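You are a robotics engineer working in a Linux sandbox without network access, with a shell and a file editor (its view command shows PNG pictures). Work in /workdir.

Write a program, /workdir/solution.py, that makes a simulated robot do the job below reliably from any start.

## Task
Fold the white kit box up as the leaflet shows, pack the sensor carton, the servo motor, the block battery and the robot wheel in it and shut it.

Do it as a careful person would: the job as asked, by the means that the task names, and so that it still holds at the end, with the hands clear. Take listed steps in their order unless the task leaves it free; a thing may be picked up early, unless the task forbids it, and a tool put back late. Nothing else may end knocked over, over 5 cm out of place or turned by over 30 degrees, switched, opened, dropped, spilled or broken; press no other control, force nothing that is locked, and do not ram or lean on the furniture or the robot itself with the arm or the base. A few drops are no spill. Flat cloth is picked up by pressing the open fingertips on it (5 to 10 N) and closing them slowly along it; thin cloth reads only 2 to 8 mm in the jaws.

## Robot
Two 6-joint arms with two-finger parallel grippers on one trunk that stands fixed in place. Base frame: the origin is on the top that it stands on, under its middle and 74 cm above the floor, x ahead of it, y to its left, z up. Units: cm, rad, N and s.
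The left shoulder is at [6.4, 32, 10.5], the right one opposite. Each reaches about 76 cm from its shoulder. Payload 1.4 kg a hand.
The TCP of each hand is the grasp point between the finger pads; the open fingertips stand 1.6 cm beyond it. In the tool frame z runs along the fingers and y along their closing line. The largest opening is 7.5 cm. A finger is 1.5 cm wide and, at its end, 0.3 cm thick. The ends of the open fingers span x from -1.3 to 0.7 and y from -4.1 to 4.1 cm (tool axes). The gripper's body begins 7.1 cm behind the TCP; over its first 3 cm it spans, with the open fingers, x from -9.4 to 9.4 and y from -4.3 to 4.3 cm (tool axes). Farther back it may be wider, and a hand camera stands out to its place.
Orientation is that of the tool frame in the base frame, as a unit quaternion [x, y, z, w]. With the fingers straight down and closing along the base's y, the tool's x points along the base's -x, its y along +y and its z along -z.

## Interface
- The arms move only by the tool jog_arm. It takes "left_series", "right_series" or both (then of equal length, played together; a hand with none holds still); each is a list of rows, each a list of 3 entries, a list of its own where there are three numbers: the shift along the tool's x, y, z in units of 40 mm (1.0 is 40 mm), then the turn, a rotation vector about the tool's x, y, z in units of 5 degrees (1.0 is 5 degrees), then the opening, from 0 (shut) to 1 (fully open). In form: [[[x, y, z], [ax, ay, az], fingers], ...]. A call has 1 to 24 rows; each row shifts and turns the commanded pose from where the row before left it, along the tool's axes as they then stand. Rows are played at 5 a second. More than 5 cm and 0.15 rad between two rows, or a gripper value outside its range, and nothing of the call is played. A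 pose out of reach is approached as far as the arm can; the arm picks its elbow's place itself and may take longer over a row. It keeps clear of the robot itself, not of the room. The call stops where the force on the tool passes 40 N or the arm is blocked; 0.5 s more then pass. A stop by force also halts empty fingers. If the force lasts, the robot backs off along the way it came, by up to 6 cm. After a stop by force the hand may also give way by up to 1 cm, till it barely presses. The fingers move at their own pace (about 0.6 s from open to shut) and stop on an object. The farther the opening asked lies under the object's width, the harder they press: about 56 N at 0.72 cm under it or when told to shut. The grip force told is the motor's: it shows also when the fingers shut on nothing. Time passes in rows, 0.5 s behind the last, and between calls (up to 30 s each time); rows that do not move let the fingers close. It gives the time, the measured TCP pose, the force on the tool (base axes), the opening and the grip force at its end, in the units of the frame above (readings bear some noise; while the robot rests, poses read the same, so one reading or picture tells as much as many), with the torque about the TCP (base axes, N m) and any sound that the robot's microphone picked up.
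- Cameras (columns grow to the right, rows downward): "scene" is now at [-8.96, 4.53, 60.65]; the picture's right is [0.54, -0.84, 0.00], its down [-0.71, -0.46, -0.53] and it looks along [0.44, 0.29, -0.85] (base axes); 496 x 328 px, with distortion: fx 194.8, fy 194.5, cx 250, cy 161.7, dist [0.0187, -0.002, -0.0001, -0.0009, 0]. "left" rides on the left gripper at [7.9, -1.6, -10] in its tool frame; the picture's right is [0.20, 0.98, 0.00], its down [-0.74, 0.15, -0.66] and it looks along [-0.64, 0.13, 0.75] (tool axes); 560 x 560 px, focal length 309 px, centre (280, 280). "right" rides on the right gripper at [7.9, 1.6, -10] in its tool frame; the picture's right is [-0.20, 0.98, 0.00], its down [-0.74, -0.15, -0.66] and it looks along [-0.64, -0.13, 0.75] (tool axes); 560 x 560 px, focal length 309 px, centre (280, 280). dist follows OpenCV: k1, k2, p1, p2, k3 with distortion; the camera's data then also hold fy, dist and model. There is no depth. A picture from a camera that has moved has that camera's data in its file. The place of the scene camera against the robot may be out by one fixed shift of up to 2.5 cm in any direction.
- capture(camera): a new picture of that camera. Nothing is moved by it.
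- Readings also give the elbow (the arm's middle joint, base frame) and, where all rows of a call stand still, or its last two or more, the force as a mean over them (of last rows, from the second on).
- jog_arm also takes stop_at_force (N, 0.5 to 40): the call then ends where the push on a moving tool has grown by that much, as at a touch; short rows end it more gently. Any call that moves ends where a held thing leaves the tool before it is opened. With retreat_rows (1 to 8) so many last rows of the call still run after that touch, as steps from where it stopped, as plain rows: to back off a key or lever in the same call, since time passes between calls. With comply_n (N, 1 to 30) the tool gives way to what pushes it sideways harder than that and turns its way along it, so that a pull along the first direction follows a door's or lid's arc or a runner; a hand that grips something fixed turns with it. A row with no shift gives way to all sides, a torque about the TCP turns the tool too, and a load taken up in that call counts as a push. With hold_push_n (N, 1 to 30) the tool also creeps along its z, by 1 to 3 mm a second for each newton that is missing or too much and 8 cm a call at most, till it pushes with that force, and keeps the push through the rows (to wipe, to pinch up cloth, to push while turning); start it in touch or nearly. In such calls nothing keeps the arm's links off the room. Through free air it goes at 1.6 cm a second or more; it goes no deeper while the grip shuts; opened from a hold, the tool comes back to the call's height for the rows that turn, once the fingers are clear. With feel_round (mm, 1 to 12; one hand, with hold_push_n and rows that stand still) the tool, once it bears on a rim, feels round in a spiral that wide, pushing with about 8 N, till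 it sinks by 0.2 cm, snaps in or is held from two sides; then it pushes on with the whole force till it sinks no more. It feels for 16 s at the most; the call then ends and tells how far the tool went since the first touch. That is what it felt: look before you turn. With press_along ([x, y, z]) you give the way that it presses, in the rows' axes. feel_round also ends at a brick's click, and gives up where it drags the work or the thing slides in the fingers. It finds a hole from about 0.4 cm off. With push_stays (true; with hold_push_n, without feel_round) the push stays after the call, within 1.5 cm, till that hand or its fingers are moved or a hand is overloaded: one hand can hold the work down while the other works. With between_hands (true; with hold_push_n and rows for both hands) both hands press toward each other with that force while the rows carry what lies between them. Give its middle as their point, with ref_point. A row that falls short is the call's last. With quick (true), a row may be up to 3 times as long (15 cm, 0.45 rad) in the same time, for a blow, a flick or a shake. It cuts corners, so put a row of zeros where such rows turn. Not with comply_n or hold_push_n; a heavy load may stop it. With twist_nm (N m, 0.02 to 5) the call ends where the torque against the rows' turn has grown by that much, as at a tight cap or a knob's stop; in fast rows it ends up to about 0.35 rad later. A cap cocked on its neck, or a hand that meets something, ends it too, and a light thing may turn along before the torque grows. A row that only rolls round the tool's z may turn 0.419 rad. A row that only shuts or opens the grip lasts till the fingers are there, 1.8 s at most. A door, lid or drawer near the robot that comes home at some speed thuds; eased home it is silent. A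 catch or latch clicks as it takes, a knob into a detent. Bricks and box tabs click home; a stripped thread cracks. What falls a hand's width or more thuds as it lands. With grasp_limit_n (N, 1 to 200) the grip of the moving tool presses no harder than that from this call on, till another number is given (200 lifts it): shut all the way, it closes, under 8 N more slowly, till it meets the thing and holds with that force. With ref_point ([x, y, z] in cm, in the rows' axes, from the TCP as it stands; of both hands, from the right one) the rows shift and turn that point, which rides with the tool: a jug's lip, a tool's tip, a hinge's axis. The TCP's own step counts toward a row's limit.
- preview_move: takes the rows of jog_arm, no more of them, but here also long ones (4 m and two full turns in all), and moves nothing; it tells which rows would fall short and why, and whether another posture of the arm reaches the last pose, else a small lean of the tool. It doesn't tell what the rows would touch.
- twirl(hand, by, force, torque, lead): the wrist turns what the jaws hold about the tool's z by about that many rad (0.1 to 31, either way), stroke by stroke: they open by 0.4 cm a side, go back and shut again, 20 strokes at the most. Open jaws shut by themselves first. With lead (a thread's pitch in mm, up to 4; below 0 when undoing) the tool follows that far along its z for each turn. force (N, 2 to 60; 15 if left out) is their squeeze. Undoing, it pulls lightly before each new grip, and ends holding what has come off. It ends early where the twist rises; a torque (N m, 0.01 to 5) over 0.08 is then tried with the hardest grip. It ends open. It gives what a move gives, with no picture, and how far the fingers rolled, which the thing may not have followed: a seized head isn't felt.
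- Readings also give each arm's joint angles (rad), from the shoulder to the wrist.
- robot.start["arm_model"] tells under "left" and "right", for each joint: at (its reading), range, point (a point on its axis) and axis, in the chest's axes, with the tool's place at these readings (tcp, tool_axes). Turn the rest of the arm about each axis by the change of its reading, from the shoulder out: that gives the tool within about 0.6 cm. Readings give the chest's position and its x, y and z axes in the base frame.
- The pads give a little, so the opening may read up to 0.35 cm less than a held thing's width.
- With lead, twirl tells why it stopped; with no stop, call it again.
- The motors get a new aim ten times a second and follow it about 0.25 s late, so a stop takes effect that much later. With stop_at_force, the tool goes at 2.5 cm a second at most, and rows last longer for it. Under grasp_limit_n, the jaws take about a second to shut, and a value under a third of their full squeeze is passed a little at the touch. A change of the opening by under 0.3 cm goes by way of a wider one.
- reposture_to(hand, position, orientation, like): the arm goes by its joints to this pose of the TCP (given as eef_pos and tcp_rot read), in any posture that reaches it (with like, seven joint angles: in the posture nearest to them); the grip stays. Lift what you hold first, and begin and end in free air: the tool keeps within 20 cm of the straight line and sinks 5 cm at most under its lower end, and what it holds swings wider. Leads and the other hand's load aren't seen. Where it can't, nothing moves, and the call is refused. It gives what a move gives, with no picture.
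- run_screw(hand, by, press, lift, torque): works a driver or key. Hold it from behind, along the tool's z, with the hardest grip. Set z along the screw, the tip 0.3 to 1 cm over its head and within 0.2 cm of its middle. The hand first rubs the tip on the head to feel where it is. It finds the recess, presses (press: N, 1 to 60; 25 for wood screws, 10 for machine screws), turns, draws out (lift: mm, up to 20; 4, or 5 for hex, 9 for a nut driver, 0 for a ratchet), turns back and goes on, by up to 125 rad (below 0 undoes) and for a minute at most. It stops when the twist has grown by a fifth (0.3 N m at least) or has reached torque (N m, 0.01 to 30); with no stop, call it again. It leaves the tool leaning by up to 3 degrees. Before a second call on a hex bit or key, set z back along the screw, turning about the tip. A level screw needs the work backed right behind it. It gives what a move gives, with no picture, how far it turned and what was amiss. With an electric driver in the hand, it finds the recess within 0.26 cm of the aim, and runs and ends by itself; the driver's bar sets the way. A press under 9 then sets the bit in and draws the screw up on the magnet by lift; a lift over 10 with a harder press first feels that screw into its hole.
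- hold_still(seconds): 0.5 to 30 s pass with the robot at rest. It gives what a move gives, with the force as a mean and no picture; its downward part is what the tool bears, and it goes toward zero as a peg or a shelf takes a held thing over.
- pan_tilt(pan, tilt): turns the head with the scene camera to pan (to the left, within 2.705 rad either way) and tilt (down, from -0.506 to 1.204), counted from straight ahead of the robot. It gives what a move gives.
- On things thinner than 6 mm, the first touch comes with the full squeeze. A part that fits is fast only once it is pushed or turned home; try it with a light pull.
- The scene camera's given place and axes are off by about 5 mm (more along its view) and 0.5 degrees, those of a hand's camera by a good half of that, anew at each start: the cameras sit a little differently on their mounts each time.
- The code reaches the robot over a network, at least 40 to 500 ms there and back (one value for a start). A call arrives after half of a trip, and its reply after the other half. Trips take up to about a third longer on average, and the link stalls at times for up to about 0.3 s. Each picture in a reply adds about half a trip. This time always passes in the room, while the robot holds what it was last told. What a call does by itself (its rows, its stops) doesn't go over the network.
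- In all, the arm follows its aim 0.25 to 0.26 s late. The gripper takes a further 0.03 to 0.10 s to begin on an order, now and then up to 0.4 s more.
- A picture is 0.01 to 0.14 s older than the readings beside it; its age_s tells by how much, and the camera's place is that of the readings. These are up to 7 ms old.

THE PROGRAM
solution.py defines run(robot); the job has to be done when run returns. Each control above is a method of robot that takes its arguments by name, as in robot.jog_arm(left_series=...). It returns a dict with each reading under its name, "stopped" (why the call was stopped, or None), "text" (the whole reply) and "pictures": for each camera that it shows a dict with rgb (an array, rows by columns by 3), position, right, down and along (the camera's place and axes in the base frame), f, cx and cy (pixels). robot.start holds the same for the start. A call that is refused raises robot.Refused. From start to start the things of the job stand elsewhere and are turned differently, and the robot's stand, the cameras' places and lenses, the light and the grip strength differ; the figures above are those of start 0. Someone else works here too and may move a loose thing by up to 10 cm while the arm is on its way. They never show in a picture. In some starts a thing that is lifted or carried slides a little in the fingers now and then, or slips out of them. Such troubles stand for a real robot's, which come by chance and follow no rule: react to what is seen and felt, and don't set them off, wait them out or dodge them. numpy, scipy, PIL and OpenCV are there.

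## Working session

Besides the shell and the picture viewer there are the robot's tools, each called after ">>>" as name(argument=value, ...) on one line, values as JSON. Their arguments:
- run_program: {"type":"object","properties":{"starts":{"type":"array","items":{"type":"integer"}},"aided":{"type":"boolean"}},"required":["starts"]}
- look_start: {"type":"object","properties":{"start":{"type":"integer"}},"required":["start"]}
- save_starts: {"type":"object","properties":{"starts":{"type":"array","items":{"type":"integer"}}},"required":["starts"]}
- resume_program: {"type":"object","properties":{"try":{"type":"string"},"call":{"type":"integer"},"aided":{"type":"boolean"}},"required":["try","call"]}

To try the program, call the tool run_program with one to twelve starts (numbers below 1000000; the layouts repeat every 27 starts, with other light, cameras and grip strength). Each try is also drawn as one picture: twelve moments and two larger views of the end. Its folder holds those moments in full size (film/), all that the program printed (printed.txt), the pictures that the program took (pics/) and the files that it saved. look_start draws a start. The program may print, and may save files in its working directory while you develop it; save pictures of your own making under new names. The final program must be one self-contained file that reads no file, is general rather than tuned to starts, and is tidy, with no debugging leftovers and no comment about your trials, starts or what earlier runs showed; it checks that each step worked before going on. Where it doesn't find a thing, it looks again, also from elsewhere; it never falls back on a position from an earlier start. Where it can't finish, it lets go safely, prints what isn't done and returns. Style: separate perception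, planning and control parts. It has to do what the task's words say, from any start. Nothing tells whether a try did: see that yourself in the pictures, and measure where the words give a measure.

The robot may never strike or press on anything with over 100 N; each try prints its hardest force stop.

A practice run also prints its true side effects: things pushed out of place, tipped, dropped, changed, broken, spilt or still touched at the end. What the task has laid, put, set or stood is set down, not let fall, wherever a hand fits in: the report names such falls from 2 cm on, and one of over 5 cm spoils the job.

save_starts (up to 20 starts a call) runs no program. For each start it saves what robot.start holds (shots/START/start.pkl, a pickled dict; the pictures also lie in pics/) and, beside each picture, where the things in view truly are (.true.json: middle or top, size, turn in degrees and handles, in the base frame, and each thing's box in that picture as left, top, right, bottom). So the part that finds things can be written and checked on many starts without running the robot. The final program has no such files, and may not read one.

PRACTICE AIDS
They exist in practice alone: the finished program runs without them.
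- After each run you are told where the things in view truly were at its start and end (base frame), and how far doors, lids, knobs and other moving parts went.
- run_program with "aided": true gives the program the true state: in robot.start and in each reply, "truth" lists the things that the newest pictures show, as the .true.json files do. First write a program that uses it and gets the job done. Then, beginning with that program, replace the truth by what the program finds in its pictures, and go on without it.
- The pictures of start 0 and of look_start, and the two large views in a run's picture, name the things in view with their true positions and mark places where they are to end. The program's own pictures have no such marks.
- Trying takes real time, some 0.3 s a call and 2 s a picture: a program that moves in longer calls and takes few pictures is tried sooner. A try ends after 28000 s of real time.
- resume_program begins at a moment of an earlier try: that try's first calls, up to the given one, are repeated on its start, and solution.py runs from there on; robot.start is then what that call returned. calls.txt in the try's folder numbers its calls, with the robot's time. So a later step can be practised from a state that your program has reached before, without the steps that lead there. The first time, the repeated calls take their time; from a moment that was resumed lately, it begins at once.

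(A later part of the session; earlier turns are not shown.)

```bash
cd /workdir; sed -n '13,24p;200,212p' /tmp/top.log | cut -c1-90; head -1 runs/038_start6/printed.txt; for s in 6 33 60 87 114; do echo "--- $s"; sed -n '/^== roll/,/^left/p' runs/038_start$s/printed.txt | grep -v '^step\|look' | sed 's/ box .*//' | cut -c1-120; done
```

```text
01:20:04
MiB Mem :   3987.3 total,   3799.2 free,    252.7 used,    118.7 buff/cache     
MiB Swap:      0.0 total,      0.0 free,      0.0 used.   3734.6 avail Mem 

  PID USER      PR  NI    VIRT    RES    SHR S  %CPU  %MEM     TIME+ COMMAND
  440 root      20   0   35188  18052   5536 S   0.0   0.4   5:40.93 python3.13
    1 root      10 -10   68112  13784   9976 S   0.0   0.3   1:37.14 process_a+
 7292 agent     20   0    8484   5584   3328 R   0.0   0.1   0:00.01 top
  446 agent     20   0    6000   5048   3780 S   0.0   0.1   0:01.92 bash
 7294 agent     20   0    7696   3368   2980 S   0.0   0.1   0:00.00 tail
 7295 agent     20   0    7696   3336   2952 S   0.0   0.1   0:00.00 cut
 7293 agent     20   0    7696   3220   2836 S   0.0   0.1   0:00.00 head
 7327 agent     20   0  615676 231380  57668 S   0.0   5.7   1:04.47 python3.13
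 7344 agent     20   0  613264 229196  57708 S   0.0   5.6   1:04.67 python3.13
 7330 agent     20   0  581256 197748  57680 S   0.0   4.8   1:02.86 python3.13
    1 root      10 -10   74956  19264   9976 S   0.0   0.5   1:45.56 process_a+
  440 root      20   0   35188  18052   5536 S   0.0   0.4   5:53.44 python3.13
01:32:09
MiB Mem :   3987.3 total,   2721.7 free,   1177.3 used,    309.9 buff/cache     
MiB Swap:      0.0 total,      0.0 free,      0.0 used.   2809.9 avail Mem 

  PID USER      PR  NI    VIRT    RES    SHR S  %CPU  %MEM     TIME+ COMMAND
 7314 agent     20   0  616088 232020  57360 S   0.0   5.7   1:06.58 python3.13
 7327 agent     20   0  615676 231760  57668 S   0.0   5.7   1:07.10 python3.13
 7325 agent     20   0  586704 202600  57704 S   0.0   5.0   1:13.16 python3.13
/workdir/runs/038_start6 2
--- 6
== roll 
ready   t573 [2.0 l -1 -2 28 0] hold [-4.  0.] lean 30 
bent    t585 [ 5.6 -2.   2.1] F[ 1.  0. -4.] w2.25 
shut    t587 [ 6.3 -2.   2.1] F[ 0.  0. -0.] w0.79 WT=55 IW=124 S+=87 S-=87
shut    t588 [ 6.3 -2.   2. ] F[ 0.  0. -0.] w0.78 
latch 0.7 ((-1, -2, -15), array([6.11, 3.5 , 5.19]), array([-0.03, -0.71, -0.7 ]))
p56     t599 [ 6.4 -2.1  2.3] F[-0.  0. -1.] w0.81 WT=57
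top     t609 [5.7 2.  5.5] F[-1.  2. -0.] w0.00 IW=122
F12     t610 [5.6 2.2 5.2] F[ -4.   1. -11.] w0.00 
   read [-2.4, 0.2, 15.8]
F22     t611 [5.3 2.2 5. ] F[ -5.   1. -20.] w0.00 WT=58
   read [-1.2, 2.9, 23.8]
p9      t612 [ 6.3 -2.3  2.2] F[-0.  1. -1.] w1.22 WT=69 IW=108
p200    t614 [ 6.3 -2.3  2.2] F[-0.  1. -1.] w0.87 WT=72
F28     t615 [5.1 2.2 4.7] F[ -7.   1. -26.] w0.00 
   read [-0.6, 6.8, 29.5]
p9      t616 [ 6.3 -2.3  2.2] F[-0.  1. -1.] w1.24 WT=90 IW=91 S+=89 S-=89
p200    t617 [ 6.3 -2.4  2.2] F[-0.  1. -1.] w0.89 WT=92 IW=89
rock    t619 [ 5.9 -2.4  2.1] F[ 4.  4. -0.] w0.87 WT=94 IW=87
back    t621 [ 6.  -2.1  1.3] F[3. 1. 4.] w1.39 
F33     t622 [4.6 2.1 4.2] F[ -8.   3. -29.] w0.00 
   read [0.6, 6.7, 31.2]
p9      t623 [ 6.1 -2.   1.3] F[3. 1. 4.] w1.82 
p200    t624 [ 6.  -2.   1.3] F[3. 1. 4.] w0.90 WT=96 IW=85
creep   t631 [ 5.9 -2.   1.3] F[3. 1. 4.] w1.30 WT=94
creep   t647 [ 5.9 -2.   1.3] F[3. 1. 3.] w1.30 
wiggle  t648 [ 5.9 -2.   1.3] F[3. 1. 4.] w1.29 IW=86
wiggle  t649 [ 5.8 -2.   1.3] F[3. 1. 4.] w1.29 
BLOCKED stopped in row 3 (right hand): the force on the tool passed its limit at 43 N (the reading
blk     t650 [4.8 1.2 6.2] F[0. 0. 0.] w0.00 WT=93
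again   t651 [ 5.6 -2.1  1.4] F[4. 1. 3.] w0.84 WT=94
off     t653 [4.9 7.1 5.5] F[1. 1. 6.] w0.00 
  ! left hand out of reach, approached as far as the arm can row 5 (row 5: joint 4 at its end (1 is at the shoulder); sh
BLOCKED left hand out of reach, approached as far as the arm can
  ! left hand out of reach, approached as far as the arm can row 3 (row 3: joint 4 at its end (1 is at the shoulder); sh
Traceback (most recent call last):
  File "solution.py", line 1800, in do
    try: once(d,k,n)
         ~~~~^^^^^^^
  File "solution.py", line 1790, in once
    if k=='roll': d.STEP=5; d.roll_front()
                            ~~~~~~~~~~~~^^
  File "solution.py", line 1857, in roll_front
    d.end(hand,[free,free,free,from_above(free,9)],{n:(90,3) for n in FRONT_PARTS})
    ~~~~~^^^^^^^^^^^^^^^^^^^^^^^^^^^^^^^^^^^^^^^^^^^^^^^^^^^^^^^^^^^^^^^^^^^^^^^^^^
  File "solution.py", line 1542, in end
    self.follow(hand, leave, 200)
    ~~~~~~~~~~~^^^^^^^^^^^^^^^^^^
  File "solution.py", line 1721, in follow
    if not self.STEP or len(stops) < 14 or grip_limit: return Job.follow(self, hand, stops, grip_limit)
                                                              ~~~~~~~~~~^^^^^^^^^^^^^^^^^^^^^^^^^^^^^^^
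  File "solution.py", line 1481, in follow
    self.arms.follow({hand: self.on_box(stops)}, grip_limit)
    ~~~~~~~~~~~~~~~~^^^^^^^^^^^^^^^^^^^^^^^^^^^^^^^^^^^^^^^^
  File "solution.py", line 1361, in follow
    self.play({hand: self.aims_for(hand, stops) for hand, stops in paths.items()}, grip_limit)
    ~~~~~~~~~^^^^^^^^^^^^^^^^^^^^^^^^^^^^^^^^^^^^^^^^^^^^^^^^^^^^^^^^^^^^^^^^^^^^^^^^^^^^^^^^^
  File "solution.py", line 1411, in play
    raise Blocked(trouble)
<run_path>.Blocked: left hand out of reach, approached as far as the arm can

During handling of the above exception, another exception occurred:

Traceback (most recent call last):
  File "solution.py", line 1761, in run
    try: main(Dev(rec))
         ~~~~^^^^^^^^^^
  File "solution.py", line 1870, in main
    for g in GROUPS: group(d,g)
                     ~~~~~^^^^^
  File "solution.py", line 1813, in group
    d.make_room(T); do(d,steps.pop(0))
                    ~~^^^^^^^^^^^^^^^^
  File "solution.py", line 1802, in do
    print('BLOCKED',str(e)[:70]); hand=d.choice[1]; h=d.here(hand); h=h.but(opening=max(h.opening,2) if k!='lift' else 7
                                                                                                                        
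  File "solution.py", line 1721, in follow
    if not self.STEP or len(stops) < 14 or grip_limit: return Job.follow(self, hand, stops, grip_limit)
                                                              ~~~~~~~~~~^^^^^^^^^^^^^^^^^^^^^^^^^^^^^^^
  File "solution.py", line 1481, in follow
    self.arms.follow({hand: self.on_box(stops)}, grip_limit)
    ~~~~~~~~~~~~~~~~^^^^^^^^^^^^^^^^^^^^^^^^^^^^^^^^^^^^^^^^
  File "solution.py", line 1361, in follow
    self.play({hand: self.aims_for(hand, stops) for hand, stops in paths.items()}, grip_limit)
    ~~~~~~~~~^^^^^^^^^^^^^^^^^^^^^^^^^^^^^^^^^^^^^^^^^^^^^^^^^^^^^^^^^^^^^^^^^^^^^^^^^^^^^^^^^
  File "solution.py", line 1411, in play
    raise Blocked(trouble)
<run_path>.Blocked: left hand out of reach, approached as far as the arm can
--- 33
== roll 
ready   t540 [1.8 l -1 0 28 0] hold [-4.  0.] lean 30 
bent    t555 [5.6 0.6 3.1] F[ 0. -0. -8.] w2.43 
shut    t556 [6.  0.6 3. ] F[ 1. -0. -4.] w1.77 WT=32 IW=118 S-=86
shut    t558 [6.3 0.5 3. ] F[ 0. -0. -4.] w0.98 WT=48 IW=124 S+=87 S-=87
latch 1.5 ((-1, 0, 40), array([ 6.11, -6.5 ,  5.19]), array([ 0.5 ,  0.5 , -0.71]))
p56     t568 [ 6.2 -0.1  2.6] F[-0. -1. -1.] w0.78 FW=91 WT=55
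top     t577 [ 7.1 -5.6  5.9] F[ 2.  1. -1.] w0.01 WT=57 IW=122
F12     t578 [ 7.  -5.7  5.4] F[ -0.   1. -11.] w0.01 
   read [-0.4, 1.4, 12.4]
F22     t579 [ 6.7 -5.7  5.1] F[ -2.   1. -20.] w0.01 
   read [0.6, 2.4, 22.6]
p9      t581 [ 6.1 -0.   2.5] F[ 0. -0. -0.] w1.16 WT=70 IW=105
p200    t583 [ 6.2 -0.   2.5] F[-0. -0. -1.] w0.85 IW=111
F28     t584 [ 6.6 -5.6  4.7] F[ -4.   1. -26.] w0.01 
   read [0.3, 1.9, 27.2]
p9      t585 [ 6.2 -0.   2.5] F[-0. -0. -1.] w1.23 IW=108
p200    t587 [6.2 0.  2.5] F[-0. -1. -1.] w0.84 IW=111
rock    t589 [5.8 0.2 2.4] F[2. 0. 4.] w1.04 WT=77 IW=103 S+=89 S-=89
back    t590 [6.  0.2 2.2] F[ 0. -1. -1.] w1.43 IW=101
F33     t592 [ 6.3 -5.5  4.4] F[ -4.   2. -30.] w0.01 
   read [3.1, 2.3, 31.9]
p9      t593 [6.  0.2 2.2] F[ 0. -1. -1.] w1.86 WT=79
p200    t594 [6.  0.2 2.2] F[ 0. -1. -1.] w0.89 
BLOCKED stopped in row 2 (right hand): the arm was blocked; the commanded pose is now the measured
blk     t596 [ 7.2 -5.1  6.5] F[0. 0. 0.] w0.01 
again   t597 [6.  0.3 2.2] F[ 0. -1. -1.] w0.88 
off     t599 [ 6.4 -9.9  5.5] F[-1. -0.  7.] w0.01 
left    t606 [-0.6  4.9 15.6] F[ 0.  0. -0.] w0.00 
--- 60
== roll 
ready   t544 [1.8 l -1 -2 28 0] hold [-4.  0.] lean 30 
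bent    t557 [ 5.8 -2.   2.7] F[-0.  0. -6.] w2.23 
shut    t559 [ 6.3 -2.   2.7] F[-0.  0. -3.] w1.05 WT=46 IW=125 S+=87 S-=87
shut    t560 [ 6.4 -2.   2.7] F[-0.  0. -3.] w0.83 WT=55 IW=123
latch 1.0 ((-1, -2, 40), array([ 6.11, -6.5 ,  5.19]), array([ 0.51,  0.57, -0.64]))
p56     t572 [ 6.4 -2.3  2.3] F[-0.  1.  2.] w0.82 WT=57
top     t582 [ 7.3 -6.1  5.8] F[ 2.  1. -2.] w0.00 IW=122
F12     t583 [ 7.1 -6.3  5.3] F[  0.   1. -13.] w0.00 
   read [0.6, 1.7, 13.4]
F22     t584 [ 7.  -6.1  5.1] F[ -2.   1. -22.] w0.00 
   read [0.1, 3.4, 23.5]
p9      t586 [ 6.4 -2.2  2.2] F[-0.  1.  1.] w1.22 WT=71 IW=106 S+=88 S-=88
p200    t588 [ 6.4 -2.2  2.2] F[-0.  1.  1.] w0.85 WT=73 IW=108
F28     t589 [ 6.8 -6.1  4.7] F[ -3.   1. -27.] w0.00 
   read [1.0, 3.7, 27.9]
p9      t590 [ 6.4 -2.2  2.2] F[-0.  1.  1.] w1.25 WT=78 IW=101
p200    t592 [ 6.4 -2.1  2.2] F[-0.  1.  1.] w0.88 
rock    t594 [ 6.2 -1.9  2.2] F[1. 2. 6.] w1.06 WT=82 IW=98
back    t596 [ 6.4 -2.1  2. ] F[-0.  1.  1.] w1.45 
F33     t597 [ 6.5 -6.   4.3] F[ -3.   2. -32.] w0.00 
   read [2.7, 4.5, 32.9]
p9      t598 [ 6.4 -2.1  2. ] F[-0.  1.  1.] w1.86 
p200    t600 [ 6.3 -2.1  2. ] F[0. 1. 1.] w0.91 
BLOCKED stopped in row 2 (right hand): the arm was blocked; the commanded pose is now the measured
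blk     t601 [ 7.1 -5.8  6. ] F[0. 0. 0.] w0.00 
again   t602 [ 6.2 -2.1  2. ] F[0. 0. 1.] w0.88 
off     t604 [  6.8 -10.2   5.6] F[-2.  0.  5.] w0.00 WT=84
left    t612 [-0.6  3.7 18.5] F[0. 1. 1.] w0.00 WT=82
--- 87
== roll 
ready   t510 [1.8 l -1 -2 28 0] hold [-4.  0.] lean 30 
bent    t523 [ 5.6 -1.7  2.7] F[ 0. -0. -6.] w2.32 
shut    t525 [ 6.2 -1.8  2.7] F[-0. -0. -3.] w0.81 FW=91 WT=55 IW=124 S+=88 S-=88
shut    t526 [ 6.2 -1.8  2.7] F[-0. -0. -3.] w0.80 
latch 1.1 ((-1, -2, 40), array([ 6.11, -6.5 ,  5.19]), array([ 0.51,  0.57, -0.64]))
p56     t537 [ 6.2 -2.2  2.2] F[-0.  1.  1.] w0.80 WT=56
top     t546 [ 7.5 -6.2  5.7] F[ 1.  1. -1.] w0.00 IW=122
F12     t547 [ 7.4 -6.3  5.4] F[ -1.   1. -11.] w0.00 
   read [-1.1, 1.6, 13.8]
F22     t548 [ 7.2 -6.2  5.1] F[ -2.   1. -21.] w0.00 WT=58
   read [0.3, 1.5, 23.8]
p9      t550 [ 6.2 -2.1  2.2] F[-0.  1.  1.] w1.24 WT=70 IW=106
p200    t551 [ 6.2 -2.1  2.2] F[-0.  0.  1.] w0.83 WT=73
F28     t552 [ 7.  -6.2  4.5] F[ -3.   1. -26.] w0.00 
   read [-0.3, 2.4, 28.7]
p9      t554 [ 6.2 -2.1  2.2] F[-0.  1.  1.] w1.25 WT=88 IW=93 S+=89 S-=89
p200    t555 [ 6.2 -2.1  2.2] F[-0.  0.  1.] w0.84 
rock    t557 [ 6.  -1.8  2.2] F[2. 1. 6.] w1.07 WT=92 IW=89
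back    t558 [ 6.2 -2.1  2.1] F[-0. -1. -1.] w1.36 
F33     t559 [ 6.7 -6.   4.2] F[ -4.   1. -30.] w0.00 
   read [0.8, 1.8, 32.0]
p9      t561 [ 6.2 -2.   2. ] F[-0. -0.  0.] w1.77 
p200    t562 [ 6.1 -2.   2. ] F[ 0. -0.  1.] w0.87 
BLOCKED stopped in row 2 (right hand): the arm was blocked; the commanded pose is now the measured
blk     t563 [ 7.2 -5.8  5.8] F[0. 0. 0.] w0.00 
again   t564 [ 6.1 -2.   2. ] F[ 0. -0.  0.] w0.87 
off     t566 [  7.  -10.2   5.6] F[-2. -0.  5.] w0.00 
left    t574 [ 4.6  4.8 13.8] F[0. 0. 1.] w0.00 WT=90
--- 114
== roll 
ready   t501 [1.8 l -1 -2 28 0] hold [-4.  0.] lean 30 
bent    t514 [ 5.7 -1.6  3.1] F[ 0.  0. -7.] w2.27 
shut    t515 [ 6.  -1.6  3. ] F[ 1.  0. -3.] w1.65 WT=33 IW=119
shut    t517 [ 6.3 -1.7  3. ] F[ 0.  0. -3.] w0.93 WT=48 IW=124 S+=87 S-=87
latch 1.1 ((-1, -2, 40), array([ 6.11, -6.5 ,  5.19]), array([ 0.51,  0.57, -0.64]))
p56     t528 [ 6.3 -2.   2.4] F[0. 1. 1.] w0.79 WT=56
top     t536 [ 7.5 -6.2  5.9] F[ 2.  1. -1.] w0.00 IW=122
F12     t537 [ 7.2 -6.4  5.4] F[  0.   1. -12.] w0.00 
   read [1.1, 2.0, 13.9]
F22     t538 [ 7.1 -6.3  5.1] F[ -1.   1. -21.] w0.00 WT=57
   read [0.8, 0.2, 23.3]
p9      t540 [ 6.2 -1.9  2.3] F[0. 1. 1.] w1.17 WT=71 IW=103
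p200    t541 [ 6.3 -2.   2.3] F[0. 1. 1.] w0.84 WT=69 IW=111
F28     t542 [ 6.9 -6.3  4.9] F[ -2.   1. -27.] w0.00 
   read [3.0, 4.0, 27.7]
p9      t543 [ 6.3 -2.   2.3] F[0. 1. 1.] w1.28 WT=86 IW=95 S+=89 S-=89
p200    t545 [ 6.4 -2.   2.3] F[0. 1. 1.] w0.87 WT=88 IW=93
rock    t546 [ 6.3 -1.8  2.3] F[1. 1. 5.] w1.11 WT=92 IW=89
back    t548 [ 6.4 -2.   2. ] F[-0.  0.  0.] w1.40 
F33     t549 [ 6.6 -6.1  4.2] F[ -3.   2. -31.] w0.00 
   read [1.6, 4.1, 32.3]
p9      t550 [ 6.4 -1.9  2. ] F[0. 0. 0.] w1.76 
p200    t552 [ 6.3 -1.9  2. ] F[0. 1. 1.] w0.86 
BLOCKED stopped in row 2 (right hand): the arm was blocked; the commanded pose is now the measured
blk     t553 [ 7.3 -5.9  6.2] F[0. 0. 0.] w0.00 
again   t554 [ 6.2 -1.9  2. ] F[0. 0. 0.] w0.86 
off     t556 [  6.8 -10.1   5.3] F[-2. -1.  6.] w0.00 
left    t564 [ 4.3  2.8 14.1] F[2. 1. 5.] w0.00 WT=90
```

```bash
cd /workdir; for s in 6 33 60 87 114; do echo "--- $s"; grep -A5 '^  press\|^== lift' runs/038_start$s/printed.txt | grep '^==  *lift\|press\|BLOCK\|^lifted\|^touch' | sed 's/ box .*//; s/BLOCKED stopped in/B/; s/(.* hand)://; s/the force on the tool passed its limit.*/force/' | awk '/^touch/{print "T",$0; next}{print}' | sed -E 's/^T touch +t[0-9]+ \[[^]]*\] (F\[[^]]*\] w[0-9.]+).*/\1/; s/^lifted .* (g[0-9]+.*)/\1/' | tr '\n' ' ' | sed 's/== lift/\n/g' | tr -s ' '; echo; done
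```

```text
--- 6

 S+ press 25 7 F[ 1. -5. -23.] w7.05 B row 14 force 
 S- press 28 4 B row 1 force press 25 5 B row 1 force press 22 7 F[ -0. 5. -24.] w6.70 g10 S-=41 
 IW press 22 5 F[ -4. -0. -25.] w6.34 g0 press 25 5 F[ -3. 0. -26.] w7.29 g10 WT=3 IW=50 
--- 33

 S+ press 28 4 F[ 0. -2. -25.] w6.77 g11 S+=42 
 S- press 22 5 F[ -0. 4. -24.] w6.68 g0 S-=14 
 IW press 25 5 F[ -3. -0. -26.] w6.90 g10 WT=8 IW=45 
 W+ press 25 7 F[ -0. -5. -25.] w7.11 g11 W+=44 
 W- press 22 7 B row 3 force press 25 5 BLOCKED left hand out of reach, approached as far as the arm can press 25 7 B row 10 the arm was blocked (hand on something press 25 5 B row 1 force 
--- 60

 S+ press 22 5 F[ 0. -4. -20.] w6.71 g0 S+=12 
 S- press 22 7 F[ -0. 6. -25.] w6.58 g0 S-=14 
 IW press 25 5 F[ -3. 0. -26.] w7.01 g8 WT=9 IW=42 
 W+ press 25 7 F[ -0. -5. -25.] w6.88 g10 W+=40 
 W- press 25 5 B row 1 force press 25 5 B row 1 force press 28 4 F[ -0. 2. -26.] w6.60 g10 W-=41 
--- 87

 S+ press 25 5 F[ 0. -3. -22.] w6.67 g10 S+=40 
 S- press 28 4 F[ -0. 2. -28.] w6.69 g9 S-=41 
 IW press 22 5 F[ -4. -0. -24.] w7.02 g8 WT=8 IW=39 
 W+ press 25 7 B row 1 force press 22 5 F[ -0. -3. -22.] w7.01 g10 W+=40 
--- 114

 S+ press 22 7 F[ 0. -5. -20.] w6.68 g0 S+=13 
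 S- press 25 5 F[ -0. 3. -27.] w6.80 g10 S-=41 
 IW press 25 7 F[ -5. -0. -27.] w6.62 g8 WT=9 IW=42 
 W+ press 25 5 F[ -0. -3. -24.] w7.07 g10 W+=44 
 W- press 22 5 F[ 0. 4. -21.] w6.53 g5 W-=36 
```

```bash
cd /workdir; sed -n '/^== lift W+/,/^held/p' runs/038_start87/printed.txt | sed 's/ box .*//' | cut -c1-130; grep -B3 '^== lift W+' runs/038_start87/printed.txt | cut -c1-140; python3 - <<'E'
import pickle,numpy as np
L=pickle.load(open('/workdir/runs/038_start33/log.pkl','rb'))
print(set(k for n,kw,o in L for k in o))
print([ (i,o['text'][-200:]) for i,(n,kw,o) in enumerate(L) if 'click' in o.get('text','')][:3])
for i,(n,kw,o) in enumerate(L):
    if 772<o['time']<812 and n!='capture': print(i,n,round(o['time']),[(k[0],len(v)) for k,v in kw.items() if 'series' in k],np.round(o['left_eef_pos']),np.round(o['right_eef_pos']),np.round(o['left_joint angles'],1)[[0,1,3,4,5,6]],np.round(o['right_joint angles'],1)[[0,1,3,4,5,6]],(o['stopped'] or '')[:150])
E
```

```text
== lift W+
  press 25 7
ready   t618 [1.5 l 1 0 0] 
BLOCKED stopped in row 1 (left hand): the force on the tool passed its limit a
rec     t624 [-19.    7.9   4.5] F[-0.  1.  6.] w7.40 
  press 22 5
ready   t630 [1.5 l 1 0 0] 
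touch   t634 [-18.4   7.7  -0.2] F[ -0.  -3. -22.] w7.01 [-18.3  11.2  -0.4] [-18.4   4.2  -0.1] g16 
lifted  t638 [-18.3   7.5   1.1] F[ -0.  -3. -19.] w5.91 [-18.3  10.3   2.1] [-18.3   4.7   0. ] g10 W+=40
left    t643 [-13.4   7.8  10.1] F[-2. -0.  4.] w0.02 IW=90 W+=16
== over W+
ready   t665 [2.4 l 0 28 -15] hold [-13.5   0. ] lean 15 W+=-0
step    t667 [-20.2   6.6   2. ] F[-2.  3.  4.] w0.02 W+=8
step    t670 [-18.9   4.2   2.6] F[-2.  2.  1.] w0.02 
step    t672 [-18.8   4.1   0.2] F[-0.  1. -4.] w0.02 
step    t672 [-18.8   4.1   0.2] F[ 0.  1. -6.] w0.02 
bent    t672 [-18.8   4.1   0.2] F[ 0.  1. -6.] w0.02 
held    t685 [-18.8   4.1   0.2] F[ 0.  1. -6.] w0.02 
ready   t591 [1.5 r FW 1 0] 
gripped t592 [ 5.3 -1.2  0.6] F[0. 4. 8.] w0.89 BW=-2 box [25.8, -7.9, 0.5] 169.0 t3
slid    t606 [-4.7 -2.8 13.6] F[-2. -2.  9.] w0.02 WT=89 BW=0 box [30.3, -21.7, 0.2] 30.0 t0
== lift W+
{'stopped', 'left_ft_force', 'stopped in row 1 (left hand)', 'stops so far', 'right_elbow', 'text', 'left hand out of reach, approached as far as the arm can', 'left_wrist_torque', 'right_ft_force', 'stopped in row 3 (right hand)', 'pictures', 'left_eef_pos', 'right_tcp_rot', 'stopped in row 10 (left hand)', 'right_wrist_torque', "left joints allow a turn about the tool's z of", 'right_gripper_force', 'heard', 'left_mean force', 'right_mean force', 'right_eef_pos', 'time', 'left_gripper_width', 'right_gripper_width', 'chest position', 'left_elbow', 'left_tcp_rot', 'chest axes', 'stopped in row 2 (right hand)', 'truth', 'head pan, tilt', 'arm_model', 'left_gripper_force', 'taken', 'right_joint angles', 'left_joint angles', "right joints allow a turn about the tool's z of"}
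[(247, "urn about the tool's z of: [2.967, -1.222]\nchest position: [-0.02, 0.02, 10.52]\nchest axes: [[1.0, 0.0, 0.0004], [0.0, 1.0, 0.0], [-0.0004, 0.0, 1.0]]\nhead pan, tilt: [0.415, 1.14]\nheard: click, click")]Traceback (most recent call last):
  File "<stdin>", line 6, in <module>
KeyError: 'time'
```

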